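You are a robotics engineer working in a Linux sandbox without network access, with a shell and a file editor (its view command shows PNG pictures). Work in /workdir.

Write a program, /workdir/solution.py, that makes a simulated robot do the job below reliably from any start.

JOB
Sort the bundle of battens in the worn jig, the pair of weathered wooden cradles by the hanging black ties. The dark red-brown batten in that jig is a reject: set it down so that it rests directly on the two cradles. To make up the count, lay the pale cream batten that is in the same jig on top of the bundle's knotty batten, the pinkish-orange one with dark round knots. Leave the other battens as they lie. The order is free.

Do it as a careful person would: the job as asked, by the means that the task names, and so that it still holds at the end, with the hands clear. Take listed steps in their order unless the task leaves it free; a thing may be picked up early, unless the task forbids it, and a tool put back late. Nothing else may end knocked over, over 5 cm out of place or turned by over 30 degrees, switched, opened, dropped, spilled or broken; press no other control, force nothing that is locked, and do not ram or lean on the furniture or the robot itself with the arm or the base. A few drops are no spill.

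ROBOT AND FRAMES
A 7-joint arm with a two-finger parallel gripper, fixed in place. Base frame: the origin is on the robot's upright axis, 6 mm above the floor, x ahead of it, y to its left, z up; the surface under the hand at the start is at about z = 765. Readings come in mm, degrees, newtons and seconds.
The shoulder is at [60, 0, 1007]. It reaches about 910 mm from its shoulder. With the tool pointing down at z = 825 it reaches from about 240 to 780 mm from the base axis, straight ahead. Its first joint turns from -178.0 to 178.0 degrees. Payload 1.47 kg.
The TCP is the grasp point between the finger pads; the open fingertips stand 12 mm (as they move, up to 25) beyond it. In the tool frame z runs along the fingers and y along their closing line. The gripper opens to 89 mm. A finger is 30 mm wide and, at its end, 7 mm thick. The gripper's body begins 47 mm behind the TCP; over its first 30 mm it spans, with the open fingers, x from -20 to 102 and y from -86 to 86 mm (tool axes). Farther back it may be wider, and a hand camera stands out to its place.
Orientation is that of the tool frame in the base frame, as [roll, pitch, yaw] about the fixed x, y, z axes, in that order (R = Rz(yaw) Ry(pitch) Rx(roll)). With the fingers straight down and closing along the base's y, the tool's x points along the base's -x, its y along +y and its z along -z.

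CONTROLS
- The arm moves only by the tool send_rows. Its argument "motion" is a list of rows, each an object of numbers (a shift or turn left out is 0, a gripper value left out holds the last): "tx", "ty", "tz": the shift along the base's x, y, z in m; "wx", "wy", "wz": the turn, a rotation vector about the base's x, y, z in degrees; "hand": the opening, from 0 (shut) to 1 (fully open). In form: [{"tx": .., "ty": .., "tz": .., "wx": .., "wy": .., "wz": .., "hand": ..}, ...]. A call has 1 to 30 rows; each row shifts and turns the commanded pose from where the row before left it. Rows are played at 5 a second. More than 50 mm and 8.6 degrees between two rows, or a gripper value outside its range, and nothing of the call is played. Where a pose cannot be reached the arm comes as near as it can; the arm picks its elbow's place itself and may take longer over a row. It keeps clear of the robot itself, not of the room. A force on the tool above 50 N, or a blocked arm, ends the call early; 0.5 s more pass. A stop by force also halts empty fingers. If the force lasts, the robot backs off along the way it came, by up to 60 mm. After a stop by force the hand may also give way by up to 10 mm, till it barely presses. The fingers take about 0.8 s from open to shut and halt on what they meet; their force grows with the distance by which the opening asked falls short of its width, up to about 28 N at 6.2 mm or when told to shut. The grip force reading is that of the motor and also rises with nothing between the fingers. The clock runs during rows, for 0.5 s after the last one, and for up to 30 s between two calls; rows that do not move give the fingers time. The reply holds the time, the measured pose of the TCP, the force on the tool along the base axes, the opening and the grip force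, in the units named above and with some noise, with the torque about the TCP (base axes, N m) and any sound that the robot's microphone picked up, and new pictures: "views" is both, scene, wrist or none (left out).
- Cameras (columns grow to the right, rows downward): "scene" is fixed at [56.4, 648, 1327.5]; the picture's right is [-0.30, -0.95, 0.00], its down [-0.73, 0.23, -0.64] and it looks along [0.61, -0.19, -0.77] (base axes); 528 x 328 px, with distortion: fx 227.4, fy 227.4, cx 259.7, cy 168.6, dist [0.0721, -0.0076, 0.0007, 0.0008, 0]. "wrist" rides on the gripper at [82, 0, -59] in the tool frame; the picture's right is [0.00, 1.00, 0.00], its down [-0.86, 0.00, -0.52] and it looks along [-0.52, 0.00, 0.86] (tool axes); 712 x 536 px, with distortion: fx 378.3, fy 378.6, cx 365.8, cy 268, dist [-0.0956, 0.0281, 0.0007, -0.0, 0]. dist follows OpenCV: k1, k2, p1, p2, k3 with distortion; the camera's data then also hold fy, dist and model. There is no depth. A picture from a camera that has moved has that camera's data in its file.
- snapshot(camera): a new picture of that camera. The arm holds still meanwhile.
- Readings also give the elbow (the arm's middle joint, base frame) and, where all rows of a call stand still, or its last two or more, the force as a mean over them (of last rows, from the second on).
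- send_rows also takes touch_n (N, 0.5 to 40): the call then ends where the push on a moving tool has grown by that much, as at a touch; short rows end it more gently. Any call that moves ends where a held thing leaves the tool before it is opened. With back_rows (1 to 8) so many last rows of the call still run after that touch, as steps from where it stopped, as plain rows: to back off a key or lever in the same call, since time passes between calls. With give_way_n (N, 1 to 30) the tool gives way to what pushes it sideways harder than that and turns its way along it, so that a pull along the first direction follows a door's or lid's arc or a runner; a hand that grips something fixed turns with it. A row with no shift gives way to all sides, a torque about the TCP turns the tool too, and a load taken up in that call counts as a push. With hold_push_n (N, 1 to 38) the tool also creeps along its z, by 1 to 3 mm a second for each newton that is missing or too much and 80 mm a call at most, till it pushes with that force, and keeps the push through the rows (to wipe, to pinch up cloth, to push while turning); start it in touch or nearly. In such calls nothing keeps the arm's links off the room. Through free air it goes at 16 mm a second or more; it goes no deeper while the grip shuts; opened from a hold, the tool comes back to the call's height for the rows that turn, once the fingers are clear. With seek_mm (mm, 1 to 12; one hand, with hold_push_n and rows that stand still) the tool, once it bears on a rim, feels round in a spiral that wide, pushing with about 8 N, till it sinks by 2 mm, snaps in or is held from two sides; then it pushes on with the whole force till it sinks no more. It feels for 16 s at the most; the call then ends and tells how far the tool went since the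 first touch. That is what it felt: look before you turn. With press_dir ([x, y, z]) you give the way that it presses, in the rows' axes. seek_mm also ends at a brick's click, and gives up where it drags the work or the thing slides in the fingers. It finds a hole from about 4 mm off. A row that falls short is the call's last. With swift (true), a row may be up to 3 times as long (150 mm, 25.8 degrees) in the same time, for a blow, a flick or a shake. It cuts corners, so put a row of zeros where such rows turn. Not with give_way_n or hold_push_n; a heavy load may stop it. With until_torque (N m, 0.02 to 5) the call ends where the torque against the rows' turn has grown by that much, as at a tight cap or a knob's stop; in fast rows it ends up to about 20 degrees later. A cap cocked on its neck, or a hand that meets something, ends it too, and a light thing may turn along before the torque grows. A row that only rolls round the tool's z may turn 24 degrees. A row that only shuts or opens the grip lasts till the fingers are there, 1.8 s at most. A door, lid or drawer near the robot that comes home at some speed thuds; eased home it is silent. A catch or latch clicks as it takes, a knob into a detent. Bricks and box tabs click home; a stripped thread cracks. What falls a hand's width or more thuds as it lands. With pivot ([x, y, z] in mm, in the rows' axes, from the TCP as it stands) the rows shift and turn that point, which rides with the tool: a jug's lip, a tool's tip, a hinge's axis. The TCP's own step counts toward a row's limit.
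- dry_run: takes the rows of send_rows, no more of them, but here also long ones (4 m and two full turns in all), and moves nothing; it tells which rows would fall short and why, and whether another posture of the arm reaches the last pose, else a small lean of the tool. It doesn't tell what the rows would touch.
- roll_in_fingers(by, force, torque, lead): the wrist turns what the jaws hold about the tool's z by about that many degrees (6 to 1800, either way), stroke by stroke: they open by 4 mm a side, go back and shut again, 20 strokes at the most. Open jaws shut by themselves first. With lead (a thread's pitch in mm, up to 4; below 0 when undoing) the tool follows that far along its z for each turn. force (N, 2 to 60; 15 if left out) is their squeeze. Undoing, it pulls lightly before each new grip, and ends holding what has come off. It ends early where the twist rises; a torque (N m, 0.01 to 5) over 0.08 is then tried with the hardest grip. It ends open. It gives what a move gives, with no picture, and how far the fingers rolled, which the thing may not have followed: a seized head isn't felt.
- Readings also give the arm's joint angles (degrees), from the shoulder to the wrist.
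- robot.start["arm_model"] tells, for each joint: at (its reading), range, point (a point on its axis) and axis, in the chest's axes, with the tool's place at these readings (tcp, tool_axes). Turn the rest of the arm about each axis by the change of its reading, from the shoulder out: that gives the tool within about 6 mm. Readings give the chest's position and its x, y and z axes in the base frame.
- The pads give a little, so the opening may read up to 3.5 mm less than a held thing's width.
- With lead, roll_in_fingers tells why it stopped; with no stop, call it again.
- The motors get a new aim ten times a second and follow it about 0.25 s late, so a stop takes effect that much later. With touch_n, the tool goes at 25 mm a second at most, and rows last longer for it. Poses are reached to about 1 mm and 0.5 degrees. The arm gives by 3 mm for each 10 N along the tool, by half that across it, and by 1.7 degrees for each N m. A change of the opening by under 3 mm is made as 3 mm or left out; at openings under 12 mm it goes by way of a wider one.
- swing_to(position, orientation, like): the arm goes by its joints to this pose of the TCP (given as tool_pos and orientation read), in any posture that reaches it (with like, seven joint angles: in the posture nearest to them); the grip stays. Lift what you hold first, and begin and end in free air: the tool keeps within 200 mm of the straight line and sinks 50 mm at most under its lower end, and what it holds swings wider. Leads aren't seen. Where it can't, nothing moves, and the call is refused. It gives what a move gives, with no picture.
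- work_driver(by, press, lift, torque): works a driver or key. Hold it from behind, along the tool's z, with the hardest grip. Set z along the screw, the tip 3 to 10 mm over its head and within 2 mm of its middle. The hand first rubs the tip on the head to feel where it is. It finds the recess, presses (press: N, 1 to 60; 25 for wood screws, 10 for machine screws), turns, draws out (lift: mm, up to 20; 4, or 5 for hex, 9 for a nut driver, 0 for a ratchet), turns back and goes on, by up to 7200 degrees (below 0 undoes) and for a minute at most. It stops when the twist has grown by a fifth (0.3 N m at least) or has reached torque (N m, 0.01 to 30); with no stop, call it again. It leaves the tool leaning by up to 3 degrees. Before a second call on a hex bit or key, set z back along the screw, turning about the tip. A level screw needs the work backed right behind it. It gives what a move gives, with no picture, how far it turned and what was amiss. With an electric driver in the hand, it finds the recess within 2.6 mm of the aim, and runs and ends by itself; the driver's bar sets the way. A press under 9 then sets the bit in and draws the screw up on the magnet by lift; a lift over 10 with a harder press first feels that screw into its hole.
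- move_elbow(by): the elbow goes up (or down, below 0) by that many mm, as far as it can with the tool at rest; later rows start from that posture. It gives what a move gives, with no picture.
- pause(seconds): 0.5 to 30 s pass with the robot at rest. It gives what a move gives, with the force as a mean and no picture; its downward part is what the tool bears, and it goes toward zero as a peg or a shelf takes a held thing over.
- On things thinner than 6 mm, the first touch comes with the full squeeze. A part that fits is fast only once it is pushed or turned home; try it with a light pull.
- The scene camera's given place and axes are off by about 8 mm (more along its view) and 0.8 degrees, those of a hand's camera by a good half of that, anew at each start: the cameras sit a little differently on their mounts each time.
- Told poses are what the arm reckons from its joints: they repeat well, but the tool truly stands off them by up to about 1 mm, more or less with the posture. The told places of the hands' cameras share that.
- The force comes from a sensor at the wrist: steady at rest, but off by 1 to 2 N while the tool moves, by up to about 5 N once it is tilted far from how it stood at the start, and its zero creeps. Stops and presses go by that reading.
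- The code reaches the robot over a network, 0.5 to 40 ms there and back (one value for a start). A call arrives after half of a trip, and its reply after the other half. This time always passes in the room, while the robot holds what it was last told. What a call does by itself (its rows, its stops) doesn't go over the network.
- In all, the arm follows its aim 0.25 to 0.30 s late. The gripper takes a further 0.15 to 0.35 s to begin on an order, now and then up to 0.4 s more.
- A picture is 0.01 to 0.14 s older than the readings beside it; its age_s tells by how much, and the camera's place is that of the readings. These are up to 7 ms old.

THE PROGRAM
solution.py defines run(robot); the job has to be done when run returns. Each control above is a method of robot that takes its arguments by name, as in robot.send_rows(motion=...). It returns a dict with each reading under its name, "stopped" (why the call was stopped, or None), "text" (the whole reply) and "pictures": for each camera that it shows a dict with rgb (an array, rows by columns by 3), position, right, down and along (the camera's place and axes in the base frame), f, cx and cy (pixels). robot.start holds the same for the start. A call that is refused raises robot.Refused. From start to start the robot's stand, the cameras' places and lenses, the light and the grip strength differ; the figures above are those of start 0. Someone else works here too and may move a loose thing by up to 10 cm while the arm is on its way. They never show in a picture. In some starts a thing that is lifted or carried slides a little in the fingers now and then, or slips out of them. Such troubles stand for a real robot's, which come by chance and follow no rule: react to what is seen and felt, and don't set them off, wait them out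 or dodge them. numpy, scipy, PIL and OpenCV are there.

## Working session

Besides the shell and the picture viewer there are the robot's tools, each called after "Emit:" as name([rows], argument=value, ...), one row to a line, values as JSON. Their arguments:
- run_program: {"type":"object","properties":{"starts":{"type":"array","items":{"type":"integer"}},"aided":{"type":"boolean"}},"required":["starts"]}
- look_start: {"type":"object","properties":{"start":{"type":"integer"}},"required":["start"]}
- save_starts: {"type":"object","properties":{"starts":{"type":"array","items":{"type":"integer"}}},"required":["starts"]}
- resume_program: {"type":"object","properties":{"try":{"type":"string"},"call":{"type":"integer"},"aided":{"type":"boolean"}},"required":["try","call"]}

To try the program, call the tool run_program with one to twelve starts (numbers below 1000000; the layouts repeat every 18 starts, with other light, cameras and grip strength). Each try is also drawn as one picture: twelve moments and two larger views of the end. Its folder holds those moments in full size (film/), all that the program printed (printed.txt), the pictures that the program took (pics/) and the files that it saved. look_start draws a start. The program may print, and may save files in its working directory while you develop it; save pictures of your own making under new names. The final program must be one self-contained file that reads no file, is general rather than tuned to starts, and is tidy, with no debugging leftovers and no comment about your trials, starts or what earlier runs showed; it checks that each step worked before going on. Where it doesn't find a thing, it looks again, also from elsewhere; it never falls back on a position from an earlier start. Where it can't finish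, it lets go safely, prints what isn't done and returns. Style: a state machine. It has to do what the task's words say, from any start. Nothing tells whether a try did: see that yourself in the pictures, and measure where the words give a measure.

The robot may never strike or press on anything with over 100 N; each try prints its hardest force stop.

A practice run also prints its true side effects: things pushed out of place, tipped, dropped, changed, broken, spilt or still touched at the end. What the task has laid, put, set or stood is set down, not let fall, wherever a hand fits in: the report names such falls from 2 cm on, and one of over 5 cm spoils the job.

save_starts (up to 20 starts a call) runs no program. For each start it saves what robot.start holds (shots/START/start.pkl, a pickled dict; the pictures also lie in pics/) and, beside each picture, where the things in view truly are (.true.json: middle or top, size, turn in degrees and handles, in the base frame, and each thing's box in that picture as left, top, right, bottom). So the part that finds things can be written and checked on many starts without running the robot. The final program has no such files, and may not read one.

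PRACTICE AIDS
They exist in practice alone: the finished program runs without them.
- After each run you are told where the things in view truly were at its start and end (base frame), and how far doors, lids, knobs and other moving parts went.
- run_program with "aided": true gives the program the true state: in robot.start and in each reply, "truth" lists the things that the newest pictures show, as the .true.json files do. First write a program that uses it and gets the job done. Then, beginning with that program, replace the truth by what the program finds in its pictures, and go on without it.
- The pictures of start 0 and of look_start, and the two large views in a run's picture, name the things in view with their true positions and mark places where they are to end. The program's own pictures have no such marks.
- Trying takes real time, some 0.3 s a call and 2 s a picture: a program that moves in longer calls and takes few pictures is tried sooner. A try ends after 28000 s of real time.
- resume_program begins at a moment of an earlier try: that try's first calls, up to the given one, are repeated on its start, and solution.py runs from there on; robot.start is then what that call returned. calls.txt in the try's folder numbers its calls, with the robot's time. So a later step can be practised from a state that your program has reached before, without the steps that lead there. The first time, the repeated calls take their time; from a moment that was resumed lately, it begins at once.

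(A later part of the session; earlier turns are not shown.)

Emit:
run_program(starts=[201,202,203,204,205,206,207,208,209,210,211,212])

```text
start 201: the program ran to its end; ended at 177 s after 133 calls; force stops 0; side effects: none; picture: runs/015_start201/film.png
truly, at the start (base frame, mm): dark heartwood batten middle [687.0, 101.0, 884.0], turned -46.0 degrees; worn bundling jig top [723.0, 136.0, 829.0], turned -46.0 degrees; pale sapwood batten middle [770.0, 181.0, 840.0], turned -46.0 degrees; knotty batten middle [646.0, 44.0, 862.0], turned -47.0 degrees
truly, at the end (base frame, mm): dark heartwood batten middle [745.0, 137.0, 840.0], turned -47.0 degrees; worn bundling jig top [723.0, 136.0, 829.0], turned -46.0 degrees; pale sapwood batten middle [644.0, 47.0, 884.0], turned -47.0 degrees; knotty batten middle [647.0, 44.0, 862.0], turned -47.0 degrees; wooden batten middle [668.0, 69.0, 862.0], turned -47.0 degrees; wooden batten middle [684.0, 100.0, 862.0], turned -47.0 degrees; wooden batten middle [670.0, 67.0, 840.0], turned -47.0 degrees; wooden batten middle [696.0, 87.0, 840.0], turned -47.0 degrees
done: the pale batten lies on the knotty one
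done: the dark batten rests on the cradles

start 202: the program ran to its end; ended at 194 s after 138 calls; force stops 0; side effects: none; picture: runs/015_start202/film.png
truly, at the start (base frame, mm): dark heartwood batten middle [647.0, 106.0, 889.0], turned -39.0 degrees; worn bundling jig top [679.0, 144.0, 834.0], turned -39.0 degrees; pale sapwood batten middle [720.0, 194.0, 845.0], turned -39.0 degrees; knotty batten middle [614.0, 45.0, 867.0], turned -40.0 degrees; wooden batten middle [611.0, 47.0, 845.0], turned -40.0 degrees; wooden batten middle [632.0, 72.0, 867.0], turned -40.0 degrees
truly, at the end (base frame, mm): dark heartwood batten middle [700.0, 148.0, 845.0], turned -40.0 degrees; worn bundling jig top [679.0, 144.0, 834.0], turned -39.0 degrees; pale sapwood batten middle [611.0, 46.0, 889.0], turned -40.0 degrees; knotty batten middle [614.0, 45.0, 867.0], turned -40.0 degrees; wooden batten middle [632.0, 72.0, 867.0], turned -40.0 degrees; wooden batten middle [644.0, 104.0, 867.0], turned -40.0 degrees; wooden batten middle [635.0, 70.0, 845.0], turned -40.0 degrees; wooden batten middle [659.0, 93.0, 845.0], turned -40.0 degrees
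done: the pale batten lies on the knotty one
done: the dark batten rests on the cradles

start 203: the program ran to its end; ended at 187 s after 141 calls; force stops 0; side effects: none; picture: runs/015_start203/film.png
truly, at the start (base frame, mm): dark heartwood batten middle [610.0, 78.0, 880.0], turned -47.0 degrees; worn bundling jig top [646.0, 112.0, 825.0], turned -47.0 degrees; pale sapwood batten middle [694.0, 157.0, 836.0], turned -47.0 degrees; knotty batten middle [569.0, 21.0, 858.0], turned -47.0 degrees; wooden batten middle [567.0, 24.0, 836.0], turned -47.0 degrees; wooden batten middle [591.0, 46.0, 858.0], turned -47.0 degrees; wooden batten middle [607.0, 77.0, 858.0], turned -47.0 degrees; wooden batten middle [620.0, 63.0, 836.0], turned -47.0 degrees
truly, at the end (base frame, mm): dark heartwood batten middle [667.0, 114.0, 836.0], turned -47.0 degrees; worn bundling jig top [646.0, 112.0, 825.0], turned -47.0 degrees; pale sapwood batten middle [568.0, 22.0, 880.0], turned -47.0 degrees; knotty batten middle [569.0, 21.0, 858.0], turned -47.0 degrees; wooden batten middle [591.0, 46.0, 858.0], turned -47.0 degrees; wooden batten middle [607.0, 77.0, 858.0], turned -47.0 degrees; wooden batten middle [593.0, 44.0, 836.0], turned -47.0 degrees; wooden batten middle [620.0, 63.0, 836.0], turned -47.0 degrees
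done: the pale batten lies on the knotty one
done: the dark batten rests on the cradles

start 204: the program ran to its end; ended at 238 s after 174 calls; force stops 0; side effects: none; picture: runs/015_start204/film.png
truly, at the start (base frame, mm): dark heartwood batten middle [729.0, 111.0, 885.0], turned -45.0 degrees; pale sapwood batten middle [810.0, 192.0, 841.0], turned -45.0 degrees; knotty batten middle [689.0, 53.0, 863.0], turned -46.0 degrees; wooden batten middle [725.0, 110.0, 863.0], turned -46.0 degrees; wooden batten middle [710.0, 79.0, 863.0], turned -46.0 degrees; bark splinter middle [562.0, 600.0, 772.0], turned -45.0 degrees; wooden batten middle [687.0, 56.0, 841.0], turned -46.0 degrees; wooden batten middle [713.0, 76.0, 841.0], turned -46.0 degrees; wooden batten middle [739.0, 97.0, 841.0], turned -46.0 degrees
truly, at the end (base frame, mm): dark heartwood batten middle [783.0, 149.0, 841.0], turned -45.0 degrees; worn bundling jig top [764.0, 146.0, 830.0], turned -45.0 degrees; pale sapwood batten middle [687.0, 56.0, 885.0], turned -45.0 degrees; knotty batten middle [689.0, 53.0, 863.0], turned -46.0 degrees; wooden batten middle [710.0, 79.0, 863.0], turned -46.0 degrees; wooden batten middle [725.0, 110.0, 863.0], turned -46.0 degrees; wooden batten middle [687.0, 56.0, 841.0], turned -46.0 degrees; wooden batten middle [713.0, 76.0, 841.0], turned -46.0 degrees; wooden batten middle [739.0, 97.0, 841.0], turned -46.0 degrees
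done: the pale batten lies on the knotty one
done: the dark batten rests on the cradles

start 205: the program ran to its end; ended at 181 s after 138 calls; force stops 0; side effects: none; picture: runs/015_start205/film.png
truly, at the start (base frame, mm): dark heartwood batten middle [592.0, 192.0, 889.0], turned -42.0 degrees; worn bundling jig top [625.0, 229.0, 834.0], turned -42.0 degrees; pale sapwood batten middle [669.0, 278.0, 845.0], turned -42.0 degrees; knotty batten middle [556.0, 132.0, 867.0], turned -42.0 degrees; wooden batten middle [576.0, 159.0, 867.0], turned -42.0 degrees; wooden batten middle [589.0, 191.0, 867.0], turned -42.0 degrees; wooden batten middle [553.0, 135.0, 845.0], turned -42.0 degrees; wooden batten middle [603.0, 179.0, 845.0], turned -42.0 degrees
truly, at the end (base frame, mm): dark heartwood batten middle [646.0, 232.0, 845.0], turned -42.0 degrees; worn bundling jig top [625.0, 229.0, 834.0], turned -42.0 degrees; pale sapwood batten middle [562.0, 128.0, 889.0], turned -42.0 degrees; knotty batten middle [556.0, 132.0, 867.0], turned -42.0 degrees; wooden batten middle [576.0, 159.0, 867.0], turned -42.0 degrees; wooden batten middle [589.0, 191.0, 867.0], turned -42.0 degrees; wooden batten middle [578.0, 157.0, 845.0], turned -42.0 degrees; wooden batten middle [603.0, 179.0, 845.0], turned -42.0 degrees
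done: the pale batten lies on the knotty one
done: the dark batten rests on the cradles

start 206: the program ran to its end; ended at 180 s after 136 calls; force stops 0; side effects: none; picture: runs/015_start206/film.png
truly, at the start (base frame, mm): dark heartwood batten middle [612.0, 114.0, 889.0], turned -50.0 degrees; worn bundling jig top [651.0, 146.0, 834.0], turned -50.0 degrees; pale sapwood batten middle [701.0, 187.0, 845.0], turned -50.0 degrees; knotty batten middle [567.0, 60.0, 867.0], turned -51.0 degrees; wooden batten middle [565.0, 63.0, 845.0], turned -51.0 degrees; wooden batten middle [590.0, 84.0, 867.0], turned -51.0 degrees; wooden batten middle [593.0, 81.0, 845.0], turned -51.0 degrees; wooden batten middle [609.0, 113.0, 867.0], turned -51.0 degrees; wooden batten middle [621.0, 99.0, 845.0], turned -51.0 degrees
truly, at the end (base frame, mm): dark heartwood batten middle [674.0, 144.0, 845.0], turned -51.0 degrees; worn bundling jig top [651.0, 146.0, 834.0], turned -50.0 degrees; pale sapwood batten middle [566.0, 62.0, 889.0], turned -51.0 degrees; knotty batten middle [567.0, 60.0, 867.0], turned -51.0 degrees; wooden batten middle [590.0, 84.0, 867.0], turned -51.0 degrees; wooden batten middle [609.0, 113.0, 867.0], turned -51.0 degrees; wooden batten middle [593.0, 81.0, 845.0], turned -51.0 degrees; wooden batten middle [621.0, 99.0, 845.0], turned -51.0 degrees
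done: the pale batten lies on the knotty one
done: the dark batten rests on the cradles

start 207: the program ran to its end; ended at 190 s after 136 calls; force stops 0; side effects: none; picture: runs/015_start207/film.png
truly, at the start (base frame, mm): dark heartwood batten middle [534.0, 176.0, 875.0], turned -38.0 degrees; worn bundling jig top [565.0, 215.0, 820.0], turned -38.0 degrees; pale sapwood batten middle [606.0, 266.0, 831.0], turned -38.0 degrees; knotty batten middle [502.0, 115.0, 853.0], turned -39.0 degrees; wooden batten middle [531.0, 175.0, 853.0], turned -39.0 degrees; wooden batten middle [519.0, 142.0, 853.0], turned -39.0 degrees; wooden batten middle [499.0, 117.0, 831.0], turned -39.0 degrees; wooden batten middle [522.0, 140.0, 831.0], turned -39.0 degrees; wooden batten middle [546.0, 163.0, 831.0], turned -39.0 degrees; wooden batten middle [683.0, 423.0, 793.0], turned -41.0 degrees; wooden batten middle [744.0, 351.0, 771.0], turned -42.0 degrees
truly, at the end (base frame, mm): dark heartwood batten middle [587.0, 218.0, 831.0], turned -39.0 degrees; worn bundling jig top [565.0, 215.0, 820.0], turned -38.0 degrees; pale sapwood batten middle [499.0, 115.0, 875.0], turned -39.0 degrees; knotty batten middle [502.0, 115.0, 853.0], turned -39.0 degrees; wooden batten middle [519.0, 142.0, 853.0], turned -39.0 degrees; wooden batten middle [531.0, 175.0, 853.0], turned -39.0 degrees; wooden batten middle [522.0, 140.0, 831.0], turned -39.0 degrees; wooden batten middle [546.0, 163.0, 831.0], turned -39.0 degrees
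done: the pale batten lies on the knotty one
done: the dark batten rests on the cradles

start 208: the program ran to its end; ended at 188 s after 140 calls; force stops 0; side effects: none; picture: runs/015_start208/film.png
truly, at the start (base frame, mm): dark heartwood batten middle [418.0, -458.0, 889.0], turned -88.0 degrees; worn bundling jig top [468.0, -456.0, 834.0], turned -88.0 degrees; pale sapwood batten middle [533.0, -454.0, 845.0], turned -88.0 degrees; knotty batten middle [350.0, -473.0, 867.0], turned -89.0 degrees; wooden batten middle [350.0, -469.0, 845.0], turned -89.0 degrees; wooden batten middle [383.0, -469.0, 867.0], turned -89.0 degrees; wooden batten middle [383.0, -472.0, 845.0], turned -89.0 degrees; wooden batten middle [415.0, -456.0, 867.0], turned -89.0 degrees; wooden batten middle [416.0, -475.0, 845.0], turned -89.0 degrees
truly, at the end (base frame, mm): dark heartwood batten middle [484.0, -472.0, 845.0], turned -88.0 degrees; worn bundling jig top [468.0, -456.0, 834.0], turned -88.0 degrees; pale sapwood batten middle [350.0, -472.0, 889.0], turned -88.0 degrees; knotty batten middle [350.0, -473.0, 867.0], turned -89.0 degrees; wooden batten middle [383.0, -469.0, 867.0], turned -89.0 degrees; wooden batten middle [415.0, -456.0, 867.0], turned -89.0 degrees; wooden batten middle [350.0, -469.0, 845.0], turned -89.0 degrees; wooden batten middle [383.0, -472.0, 845.0], turned -89.0 degrees; wooden batten middle [416.0, -475.0, 845.0], turned -89.0 degrees
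done: the pale batten lies on the knotty one
done: the dark batten rests on the cradles

start 209: the program ran to its end; ended at 188 s after 141 calls; force stops 0; side effects: none; picture: runs/015_start209/film.png
truly, at the start (base frame, mm): dark heartwood batten middle [665.0, 164.0, 880.0], turned -40.0 degrees; worn bundling jig top [697.0, 202.0, 825.0], turned -40.0 degrees; pale sapwood batten middle [739.0, 252.0, 836.0], turned -40.0 degrees; knotty batten middle [630.0, 103.0, 858.0], turned -41.0 degrees; wooden batten middle [649.0, 131.0, 858.0], turned -41.0 degrees; wooden batten middle [662.0, 163.0, 858.0], turned -41.0 degrees; wooden batten middle [627.0, 106.0, 836.0], turned -41.0 degrees; wooden batten middle [676.0, 151.0, 836.0], turned -41.0 degrees
truly, at the end (base frame, mm): dark heartwood batten middle [717.0, 204.0, 836.0], turned -41.0 degrees; worn bundling jig top [697.0, 202.0, 825.0], turned -40.0 degrees; pale sapwood batten middle [628.0, 105.0, 880.0], turned -41.0 degrees; knotty batten middle [631.0, 104.0, 858.0], turned -41.0 degrees; wooden batten middle [649.0, 131.0, 858.0], turned -41.0 degrees; wooden batten middle [662.0, 163.0, 858.0], turned -41.0 degrees; wooden batten middle [652.0, 129.0, 836.0], turned -41.0 degrees; wooden batten middle [676.0, 151.0, 836.0], turned -41.0 degrees
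done: the pale batten lies on the knotty one
done: the dark batten rests on the cradles

start 210: the program ran to its end; ended at 182 s after 136 calls; force stops 0; side effects: none; picture: runs/015_start210/film.png
truly, at the start (base frame, mm): dark heartwood batten middle [655.0, 157.0, 894.0], turned -49.0 degrees; worn bundling jig top [693.0, 190.0, 839.0], turned -49.0 degrees; pale sapwood batten middle [742.0, 232.0, 850.0], turned -49.0 degrees; knotty batten middle [612.0, 102.0, 872.0], turned -50.0 degrees; wooden batten middle [609.0, 105.0, 850.0], turned -50.0 degrees; wooden batten middle [634.0, 126.0, 872.0], turned -50.0 degrees; wooden batten middle [652.0, 156.0, 872.0], turned -50.0 degrees
truly, at the end (base frame, mm): dark heartwood batten middle [715.0, 188.0, 850.0], turned -50.0 degrees; worn bundling jig top [693.0, 190.0, 839.0], turned -49.0 degrees; pale sapwood batten middle [617.0, 95.0, 894.0], turned -49.0 degrees; knotty batten middle [612.0, 102.0, 872.0], turned -50.0 degrees; wooden batten middle [634.0, 126.0, 872.0], turned -50.0 degrees; wooden batten middle [652.0, 156.0, 872.0], turned -50.0 degrees; wooden batten middle [609.0, 105.0, 850.0], turned -50.0 degrees; wooden batten middle [637.0, 124.0, 850.0], turned -50.0 degrees; wooden batten middle [664.0, 142.0, 850.0], turned -50.0 degrees
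done: the pale batten lies on the knotty one
done: the dark batten rests on the cradles

start 211: the program ran to its end; ended at 191 s after 141 calls; force stops 0; side effects: none; picture: runs/015_start211/film.png
truly, at the start (base frame, mm): dark heartwood batten middle [628.0, -40.0, 893.0], turned -51.0 degrees; worn bundling jig top [667.0, -8.0, 838.0], turned -51.0 degrees; pale sapwood batten middle [718.0, 32.0, 849.0], turned -51.0 degrees; knotty batten middle [583.0, -93.0, 871.0], turned -52.0 degrees; bark splinter middle [514.0, 464.0, 780.0], turned -51.0 degrees; wooden batten middle [625.0, -41.0, 871.0], turned -52.0 degrees; wooden batten middle [606.0, -70.0, 871.0], turned -52.0 degrees; wooden batten middle [609.0, -72.0, 849.0], turned -52.0 degrees; wooden batten middle [581.0, -90.0, 849.0], turned -52.0 degrees; wooden batten middle [637.0, -55.0, 849.0], turned -52.0 degrees; wooden batten middle [808.0, 257.0, 811.0], turned -55.0 degrees
truly, at the end (base frame, mm): dark heartwood batten middle [686.0, -7.0, 849.0], turned -52.0 degrees; worn bundling jig top [667.0, -8.0, 838.0], turned -51.0 degrees; pale sapwood batten middle [579.0, -89.0, 893.0], turned -52.0 degrees; knotty batten middle [583.0, -93.0, 871.0], turned -52.0 degrees; wooden batten middle [606.0, -70.0, 871.0], turned -52.0 degrees; wooden batten middle [625.0, -41.0, 871.0], turned -52.0 degrees; wooden batten middle [609.0, -72.0, 849.0], turned -52.0 degrees; wooden batten middle [637.0, -55.0, 849.0], turned -52.0 degrees
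done: the pale batten lies on the knotty one
done: the dark batten rests on the cradles

start 212: the program ran to its end; ended at 189 s after 137 calls; force stops 0; side effects: none; picture: runs/015_start212/film.png
truly, at the start (base frame, mm): dark heartwood batten middle [554.0, 85.0, 886.0], turned -46.0 degrees; worn bundling jig top [590.0, 120.0, 832.0], turned -46.0 degrees; pale sapwood batten middle [637.0, 165.0, 842.0], turned -46.0 degrees; knotty batten middle [514.0, 28.0, 864.0], turned -46.0 degrees; wooden batten middle [535.0, 54.0, 864.0], turned -46.0 degrees; wooden batten middle [551.0, 84.0, 864.0], turned -46.0 degrees; wooden batten middle [511.0, 31.0, 842.0], turned -46.0 degrees; wooden batten middle [538.0, 51.0, 842.0], turned -46.0 degrees; wooden batten middle [564.0, 71.0, 842.0], turned -46.0 degrees
truly, at the end (base frame, mm): dark heartwood batten middle [611.0, 121.0, 842.0], turned -46.0 degrees; worn bundling jig top [590.0, 120.0, 832.0], turned -46.0 degrees; pale sapwood batten middle [513.0, 28.0, 886.0], turned -46.0 degrees; knotty batten middle [514.0, 28.0, 864.0], turned -46.0 degrees; wooden batten middle [535.0, 54.0, 864.0], turned -46.0 degrees; wooden batten middle [551.0, 84.0, 864.0], turned -46.0 degrees; wooden batten middle [511.0, 31.0, 842.0], turned -46.0 degrees; wooden batten middle [538.0, 51.0, 842.0], turned -46.0 degrees; wooden batten middle [564.0, 71.0, 842.0], turned -46.0 degrees
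done: the pale batten lies on the knotty one
done: the dark batten rests on the cradles
```

View /workdir/runs/015_start204/film.png

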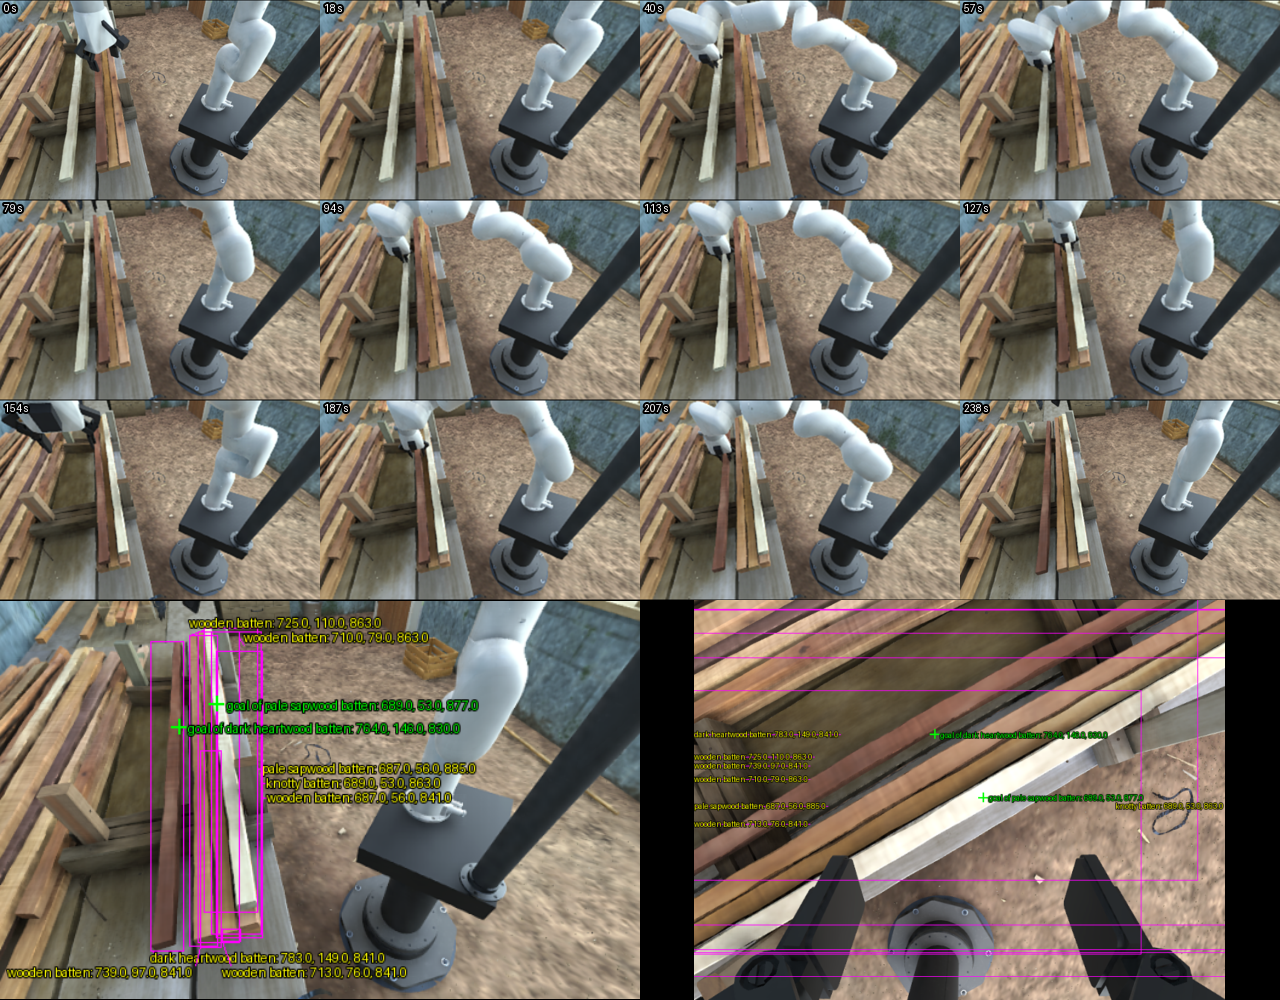

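Emit:
run_program(starts=[213,214,215,216,217,218,31416,27186,777006,90210,123456,654321])

```text
start 213: the program ran to its end; ended at 186 s after 138 calls; force stops 0; side effects: none; picture: runs/016_start213/film.png
truly, at the start (base frame, mm): dark heartwood batten middle [637.0, 145.0, 880.0], turned -50.0 degrees; worn bundling jig top [676.0, 177.0, 825.0], turned -50.0 degrees; pale sapwood batten middle [725.0, 219.0, 836.0], turned -50.0 degrees; knotty batten middle [593.0, 91.0, 858.0], turned -50.0 degrees; wooden batten middle [591.0, 94.0, 836.0], turned -50.0 degrees; wooden batten middle [616.0, 114.0, 858.0], turned -50.0 degrees; wooden batten middle [634.0, 144.0, 858.0], turned -50.0 degrees
truly, at the end (base frame, mm): dark heartwood batten middle [699.0, 175.0, 836.0], turned -50.0 degrees; worn bundling jig top [676.0, 177.0, 825.0], turned -50.0 degrees; pale sapwood batten middle [593.0, 92.0, 880.0], turned -50.0 degrees; knotty batten middle [593.0, 91.0, 858.0], turned -50.0 degrees; wooden batten middle [616.0, 114.0, 858.0], turned -50.0 degrees; wooden batten middle [634.0, 144.0, 858.0], turned -50.0 degrees; wooden batten middle [591.0, 94.0, 836.0], turned -50.0 degrees; wooden batten middle [619.0, 112.0, 836.0], turned -50.0 degrees; wooden batten middle [646.0, 130.0, 836.0], turned -50.0 degrees
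done: the pale batten lies on the knotty one
done: the dark batten rests on the cradles

start 214: the program ran to its end; ended at 186 s after 138 calls; force stops 0; side effects: none; picture: runs/016_start214/film.png
truly, at the start (base frame, mm): dark heartwood batten middle [640.0, -27.0, 883.0], turned -51.0 degrees; worn bundling jig top [679.0, 4.0, 828.0], turned -51.0 degrees; pale sapwood batten middle [730.0, 45.0, 839.0], turned -51.0 degrees; knotty batten middle [595.0, -80.0, 861.0], turned -52.0 degrees; wooden batten middle [592.0, -77.0, 839.0], turned -52.0 degrees; wooden batten middle [618.0, -57.0, 861.0], turned -52.0 degrees; wooden batten middle [637.0, -28.0, 861.0], turned -52.0 degrees; wooden batten middle [648.0, -42.0, 839.0], turned -52.0 degrees
truly, at the end (base frame, mm): dark heartwood batten middle [701.0, 3.0, 839.0], turned -52.0 degrees; worn bundling jig top [679.0, 4.0, 828.0], turned -51.0 degrees; pale sapwood batten middle [594.0, -80.0, 883.0], turned -52.0 degrees; knotty batten middle [595.0, -80.0, 861.0], turned -52.0 degrees; wooden batten middle [618.0, -57.0, 861.0], turned -52.0 degrees; wooden batten middle [637.0, -28.0, 861.0], turned -52.0 degrees; wooden batten middle [592.0, -77.0, 839.0], turned -52.0 degrees; wooden batten middle [620.0, -60.0, 839.0], turned -52.0 degrees; wooden batten middle [648.0, -42.0, 839.0], turned -52.0 degrees
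done: the pale batten lies on the knotty one
done: the dark batten rests on the cradles

start 215: the program ran to its end; ended at 185 s after 141 calls; force stops 0; side effects: none; picture: runs/016_start215/film.png
truly, at the start (base frame, mm): dark heartwood batten middle [585.0, 69.0, 889.0], turned -47.0 degrees; worn bundling jig top [621.0, 103.0, 834.0], turned -47.0 degrees; pale sapwood batten middle [668.0, 148.0, 845.0], turned -47.0 degrees; knotty batten middle [544.0, 12.0, 867.0], turned -47.0 degrees; wooden batten middle [581.0, 68.0, 867.0], turned -47.0 degrees; wooden batten middle [565.0, 37.0, 867.0], turned -47.0 degrees; wooden batten middle [594.0, 54.0, 845.0], turned -47.0 degrees; wooden batten middle [568.0, 35.0, 845.0], turned -47.0 degrees; wooden batten middle [541.0, 15.0, 845.0], turned -47.0 degrees; wooden batten middle [741.0, 379.0, 807.0], turned -50.0 degrees; wooden batten middle [767.0, 292.0, 807.0], turned -49.0 degrees; bark splinter middle [431.0, 562.0, 776.0], turned -47.0 degrees
truly, at the end (base frame, mm): dark heartwood batten middle [642.0, 104.0, 845.0], turned -47.0 degrees; worn bundling jig top [621.0, 103.0, 834.0], turned -47.0 degrees; pale sapwood batten middle [542.0, 15.0, 889.0], turned -47.0 degrees; knotty batten middle [544.0, 12.0, 867.0], turned -47.0 degrees; wooden batten middle [565.0, 37.0, 867.0], turned -47.0 degrees; wooden batten middle [581.0, 68.0, 867.0], turned -47.0 degrees; wooden batten middle [568.0, 35.0, 845.0], turned -47.0 degrees; wooden batten middle [594.0, 54.0, 845.0], turned -47.0 degrees
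done: the pale batten lies on the knotty one
done: the dark batten rests on the cradles

start 216: the program ran to its end; ended at 191 s after 137 calls; force stops 0; side effects: none; picture: runs/016_start216/film.png
truly, at the start (base frame, mm): dark heartwood batten middle [588.0, 28.0, 879.0], turned -45.0 degrees; worn bundling jig top [624.0, 64.0, 825.0], turned -45.0 degrees; pale sapwood batten middle [670.0, 110.0, 835.0], turned -45.0 degrees; knotty batten middle [549.0, -29.0, 857.0], turned -46.0 degrees; wooden batten middle [585.0, 27.0, 857.0], turned -46.0 degrees; wooden batten middle [570.0, -3.0, 857.0], turned -46.0 degrees; wooden batten middle [598.0, 14.0, 835.0], turned -46.0 degrees; wooden batten middle [546.0, -26.0, 835.0], turned -46.0 degrees; wooden batten middle [737.0, 342.0, 797.0], turned -49.0 degrees; bark splinter middle [424.0, 518.0, 766.0], turned -45.0 degrees; wooden batten middle [765.0, 256.0, 797.0], turned -48.0 degrees
truly, at the end (base frame, mm): dark heartwood batten middle [644.0, 65.0, 835.0], turned -46.0 degrees; worn bundling jig top [624.0, 64.0, 825.0], turned -45.0 degrees; pale sapwood batten middle [543.0, -25.0, 879.0], turned -46.0 degrees; knotty batten middle [549.0, -29.0, 857.0], turned -46.0 degrees; wooden batten middle [570.0, -3.0, 857.0], turned -46.0 degrees; wooden batten middle [585.0, 27.0, 857.0], turned -46.0 degrees; wooden batten middle [572.0, -6.0, 835.0], turned -46.0 degrees; wooden batten middle [598.0, 14.0, 835.0], turned -46.0 degrees
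done: the pale batten lies on the knotty one
done: the dark batten rests on the cradles

start 217: the program ran to its end; ended at 193 s after 140 calls; force stops 0; side effects: none; picture: runs/016_start217/film.png
truly, at the start (base frame, mm): dark heartwood batten middle [658.0, 24.0, 881.0], turned -51.0 degrees; worn bundling jig top [696.0, 56.0, 826.0], turned -51.0 degrees; pale sapwood batten middle [747.0, 97.0, 837.0], turned -51.0 degrees; knotty batten middle [612.0, -29.0, 859.0], turned -52.0 degrees; wooden batten middle [610.0, -26.0, 837.0], turned -52.0 degrees; wooden batten middle [636.0, -6.0, 859.0], turned -52.0 degrees; wooden batten middle [638.0, -8.0, 837.0], turned -52.0 degrees; wooden batten middle [654.0, 24.0, 859.0], turned -52.0 degrees; wooden batten middle [666.0, 9.0, 837.0], turned -52.0 degrees
truly, at the end (base frame, mm): dark heartwood batten middle [718.0, 56.0, 837.0], turned -52.0 degrees; worn bundling jig top [696.0, 56.0, 826.0], turned -51.0 degrees; pale sapwood batten middle [612.0, -27.0, 881.0], turned -52.0 degrees; knotty batten middle [612.0, -29.0, 859.0], turned -52.0 degrees; wooden batten middle [636.0, -6.0, 859.0], turned -52.0 degrees; wooden batten middle [654.0, 24.0, 859.0], turned -52.0 degrees; wooden batten middle [610.0, -26.0, 837.0], turned -52.0 degrees; wooden batten middle [638.0, -8.0, 837.0], turned -52.0 degrees; wooden batten middle [666.0, 9.0, 837.0], turned -52.0 degrees
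done: the pale batten lies on the knotty one
done: the dark batten rests on the cradles

start 218: the program ran to its end; ended at 186 s after 139 calls; force stops 0; side effects: none; picture: runs/016_start218/film.png
truly, at the start (base frame, mm): dark heartwood batten middle [584.0, 58.0, 880.0], turned -39.0 degrees; worn bundling jig top [616.0, 96.0, 825.0], turned -39.0 degrees; pale sapwood batten middle [657.0, 146.0, 836.0], turned -39.0 degrees; knotty batten middle [551.0, -4.0, 858.0], turned -40.0 degrees; wooden batten middle [548.0, -1.0, 836.0], turned -40.0 degrees; wooden batten middle [569.0, 24.0, 858.0], turned -40.0 degrees; wooden batten middle [581.0, 56.0, 858.0], turned -40.0 degrees; wooden batten middle [595.0, 45.0, 836.0], turned -40.0 degrees
truly, at the end (base frame, mm): dark heartwood batten middle [636.0, 101.0, 836.0], turned -40.0 degrees; worn bundling jig top [616.0, 96.0, 825.0], turned -39.0 degrees; pale sapwood batten middle [548.0, -2.0, 880.0], turned -40.0 degrees; knotty batten middle [551.0, -4.0, 858.0], turned -40.0 degrees; wooden batten middle [569.0, 24.0, 858.0], turned -40.0 degrees; wooden batten middle [581.0, 56.0, 858.0], turned -40.0 degrees; wooden batten middle [548.0, -1.0, 836.0], turned -40.0 degrees; wooden batten middle [572.0, 22.0, 836.0], turned -40.0 degrees; wooden batten middle [595.0, 45.0, 836.0], turned -40.0 degrees
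done: the pale batten lies on the knotty one
done: the dark batten rests on the cradles

start 31416: the program ran to its end; ended at 229 s after 174 calls; force stops 0; side effects: none; picture: runs/016_start31416/film.png
truly, at the start (base frame, mm): dark heartwood batten middle [729.0, 111.0, 885.0], turned -45.0 degrees; worn bundling jig top [764.0, 147.0, 830.0], turned -45.0 degrees; pale sapwood batten middle [810.0, 193.0, 841.0], turned -45.0 degrees; knotty batten middle [689.0, 53.0, 863.0], turned -46.0 degrees; wooden batten middle [725.0, 110.0, 863.0], turned -46.0 degrees; wooden batten middle [710.0, 79.0, 863.0], turned -46.0 degrees; wooden batten middle [687.0, 56.0, 841.0], turned -46.0 degrees; wooden batten middle [713.0, 77.0, 841.0], turned -46.0 degrees; wooden batten middle [739.0, 97.0, 841.0], turned -46.0 degrees
truly, at the end (base frame, mm): dark heartwood batten middle [782.0, 151.0, 841.0], turned -45.0 degrees; worn bundling jig top [764.0, 147.0, 830.0], turned -45.0 degrees; pale sapwood batten middle [686.0, 56.0, 885.0], turned -45.0 degrees; knotty batten middle [689.0, 53.0, 863.0], turned -46.0 degrees; wooden batten middle [710.0, 79.0, 863.0], turned -46.0 degrees; wooden batten middle [725.0, 110.0, 863.0], turned -46.0 degrees; wooden batten middle [687.0, 56.0, 841.0], turned -46.0 degrees; wooden batten middle [713.0, 77.0, 841.0], turned -46.0 degrees; wooden batten middle [739.0, 97.0, 841.0], turned -46.0 degrees
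done: the pale batten lies on the knotty one
done: the dark batten rests on the cradles

start 27186: the program ran to its end; ended at 246 s after 174 calls; force stops 0; side effects: none; picture: runs/016_start27186/film.png
truly, at the start (base frame, mm): dark heartwood batten middle [729.0, 111.0, 885.0], turned -45.0 degrees; worn bundling jig top [764.0, 147.0, 830.0], turned -45.0 degrees; pale sapwood batten middle [810.0, 193.0, 841.0], turned -45.0 degrees; knotty batten middle [689.0, 53.0, 863.0], turned -46.0 degrees; bark splinter middle [562.0, 600.0, 772.0], turned -45.0 degrees
truly, at the end (base frame, mm): dark heartwood batten middle [784.0, 149.0, 841.0], turned -46.0 degrees; worn bundling jig top [764.0, 147.0, 830.0], turned -45.0 degrees; pale sapwood batten middle [686.0, 56.0, 885.0], turned -45.0 degrees; knotty batten middle [689.0, 53.0, 863.0], turned -46.0 degrees; wooden batten middle [710.0, 79.0, 863.0], turned -46.0 degrees; wooden batten middle [725.0, 110.0, 863.0], turned -46.0 degrees; wooden batten middle [713.0, 77.0, 841.0], turned -46.0 degrees; wooden batten middle [739.0, 97.0, 841.0], turned -46.0 degrees
done: the pale batten lies on the knotty one
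done: the dark batten rests on the cradles

start 777006: the program ran to its end; ended at 184 s after 134 calls; force stops 0; side effects: none; picture: runs/016_start777006/film.png
truly, at the start (base frame, mm): dark heartwood batten middle [588.0, 28.0, 879.0], turned -45.0 degrees; worn bundling jig top [624.0, 64.0, 825.0], turned -45.0 degrees; pale sapwood batten middle [670.0, 110.0, 835.0], turned -45.0 degrees; knotty batten middle [549.0, -29.0, 857.0], turned -46.0 degrees; wooden batten middle [585.0, 27.0, 857.0], turned -46.0 degrees; wooden batten middle [570.0, -3.0, 857.0], turned -46.0 degrees; wooden batten middle [598.0, 14.0, 835.0], turned -46.0 degrees; wooden batten middle [572.0, -6.0, 835.0], turned -46.0 degrees; wooden batten middle [546.0, -26.0, 835.0], turned -46.0 degrees; wooden batten middle [737.0, 342.0, 797.0], turned -49.0 degrees; wooden batten middle [765.0, 256.0, 797.0], turned -48.0 degrees; bark splinter middle [424.0, 518.0, 766.0], turned -45.0 degrees
truly, at the end (base frame, mm): dark heartwood batten middle [642.0, 67.0, 835.0], turned -46.0 degrees; worn bundling jig top [624.0, 64.0, 825.0], turned -45.0 degrees; pale sapwood batten middle [545.0, -27.0, 879.0], turned -46.0 degrees; knotty batten middle [549.0, -29.0, 857.0], turned -46.0 degrees; wooden batten middle [570.0, -3.0, 857.0], turned -46.0 degrees; wooden batten middle [585.0, 27.0, 857.0], turned -46.0 degrees; wooden batten middle [572.0, -6.0, 835.0], turned -46.0 degrees; wooden batten middle [598.0, 14.0, 835.0], turned -46.0 degrees
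done: the pale batten lies on the knotty one
done: the dark batten rests on the cradles

start 90210: the program ran to its end; ended at 187 s after 141 calls; force stops 0; side effects: none; picture: runs/016_start90210/film.png
truly, at the start (base frame, mm): dark heartwood batten middle [655.0, 157.0, 894.0], turned -49.0 degrees; worn bundling jig top [693.0, 190.0, 839.0], turned -49.0 degrees; pale sapwood batten middle [742.0, 232.0, 850.0], turned -49.0 degrees; knotty batten middle [612.0, 102.0, 872.0], turned -50.0 degrees; wooden batten middle [609.0, 105.0, 850.0], turned -50.0 degrees; wooden batten middle [634.0, 126.0, 872.0], turned -50.0 degrees; wooden batten middle [637.0, 124.0, 850.0], turned -50.0 degrees; wooden batten middle [652.0, 156.0, 872.0], turned -50.0 degrees; wooden batten middle [664.0, 142.0, 850.0], turned -50.0 degrees
truly, at the end (base frame, mm): dark heartwood batten middle [716.0, 189.0, 850.0], turned -49.0 degrees; worn bundling jig top [693.0, 190.0, 839.0], turned -49.0 degrees; pale sapwood batten middle [615.0, 97.0, 894.0], turned -49.0 degrees; knotty batten middle [612.0, 102.0, 872.0], turned -50.0 degrees; wooden batten middle [634.0, 126.0, 872.0], turned -50.0 degrees; wooden batten middle [652.0, 156.0, 872.0], turned -50.0 degrees; wooden batten middle [609.0, 105.0, 850.0], turned -50.0 degrees; wooden batten middle [637.0, 124.0, 850.0], turned -50.0 degrees; wooden batten middle [664.0, 142.0, 850.0], turned -50.0 degrees
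done: the pale batten lies on the knotty one
done: the dark batten rests on the cradles

start 123456: the program ran to its end; ended at 180 s after 140 calls; force stops 0; side effects: none; picture: runs/016_start123456/film.png
truly, at the start (base frame, mm): dark heartwood batten middle [655.0, 157.0, 894.0], turned -49.0 degrees; worn bundling jig top [693.0, 190.0, 839.0], turned -49.0 degrees; pale sapwood batten middle [742.0, 232.0, 850.0], turned -49.0 degrees; knotty batten middle [612.0, 102.0, 872.0], turned -50.0 degrees; wooden batten middle [609.0, 105.0, 850.0], turned -50.0 degrees; wooden batten middle [634.0, 126.0, 872.0], turned -50.0 degrees; wooden batten middle [652.0, 156.0, 872.0], turned -50.0 degrees
truly, at the end (base frame, mm): dark heartwood batten middle [713.0, 189.0, 850.0], turned -50.0 degrees; worn bundling jig top [693.0, 190.0, 839.0], turned -49.0 degrees; pale sapwood batten middle [618.0, 95.0, 894.0], turned -50.0 degrees; knotty batten middle [612.0, 102.0, 872.0], turned -50.0 degrees; wooden batten middle [634.0, 126.0, 872.0], turned -50.0 degrees; wooden batten middle [652.0, 156.0, 872.0], turned -50.0 degrees; wooden batten middle [609.0, 105.0, 850.0], turned -50.0 degrees; wooden batten middle [637.0, 124.0, 850.0], turned -50.0 degrees; wooden batten middle [664.0, 142.0, 850.0], turned -50.0 degrees
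done: the pale batten lies on the knotty one
done: the dark batten rests on the cradles

start 654321: the program ran to its end; ended at 192 s after 141 calls; force stops 0; side effects: none; picture: runs/016_start654321/film.png
truly, at the start (base frame, mm): dark heartwood batten middle [687.0, 101.0, 884.0], turned -46.0 degrees; worn bundling jig top [723.0, 136.0, 829.0], turned -46.0 degrees; pale sapwood batten middle [770.0, 181.0, 840.0], turned -46.0 degrees; knotty batten middle [646.0, 44.0, 862.0], turned -47.0 degrees; wooden batten middle [684.0, 100.0, 862.0], turned -47.0 degrees; bark splinter middle [530.0, 593.0, 771.0], turned -46.0 degrees; wooden batten middle [668.0, 69.0, 862.0], turned -47.0 degrees; wooden batten middle [644.0, 47.0, 840.0], turned -47.0 degrees; wooden batten middle [697.0, 87.0, 840.0], turned -47.0 degrees
truly, at the end (base frame, mm): dark heartwood batten middle [743.0, 138.0, 840.0], turned -47.0 degrees; worn bundling jig top [723.0, 136.0, 829.0], turned -46.0 degrees; pale sapwood batten middle [644.0, 46.0, 884.0], turned -47.0 degrees; knotty batten middle [646.0, 44.0, 862.0], turned -47.0 degrees; wooden batten middle [668.0, 69.0, 862.0], turned -47.0 degrees; wooden batten middle [684.0, 100.0, 862.0], turned -47.0 degrees; wooden batten middle [670.0, 67.0, 840.0], turned -47.0 degrees; wooden batten middle [697.0, 87.0, 840.0], turned -47.0 degrees
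done: the pale batten lies on the knotty one
done: the dark batten rests on the cradles
```

```bash
cd /workdir; cmp solution.py final.py && cmp solution.py runs/016_start213/solution.py && echo same; grep -nE "truth|open\(|pickle|imwrite|trial[s ]|layout|debug|TODO" solution.py; grep -n "print(" solution.py; cat runs/01[56]_start*/printed.txt | sort | uniq -c
```

```text
same
409:        trial = moved(change)
637:                print(f"a call was refused in {state.name}: {refusal}")
792:        print(f"{self.move.name} batten: {reason}; looking again")
909:            print(("done: " if self.is_done(name) else "NOT done: ") + goal)
     24 done: the dark batten rests on the cradles
     24 done: the pale batten lies on the knotty one
```

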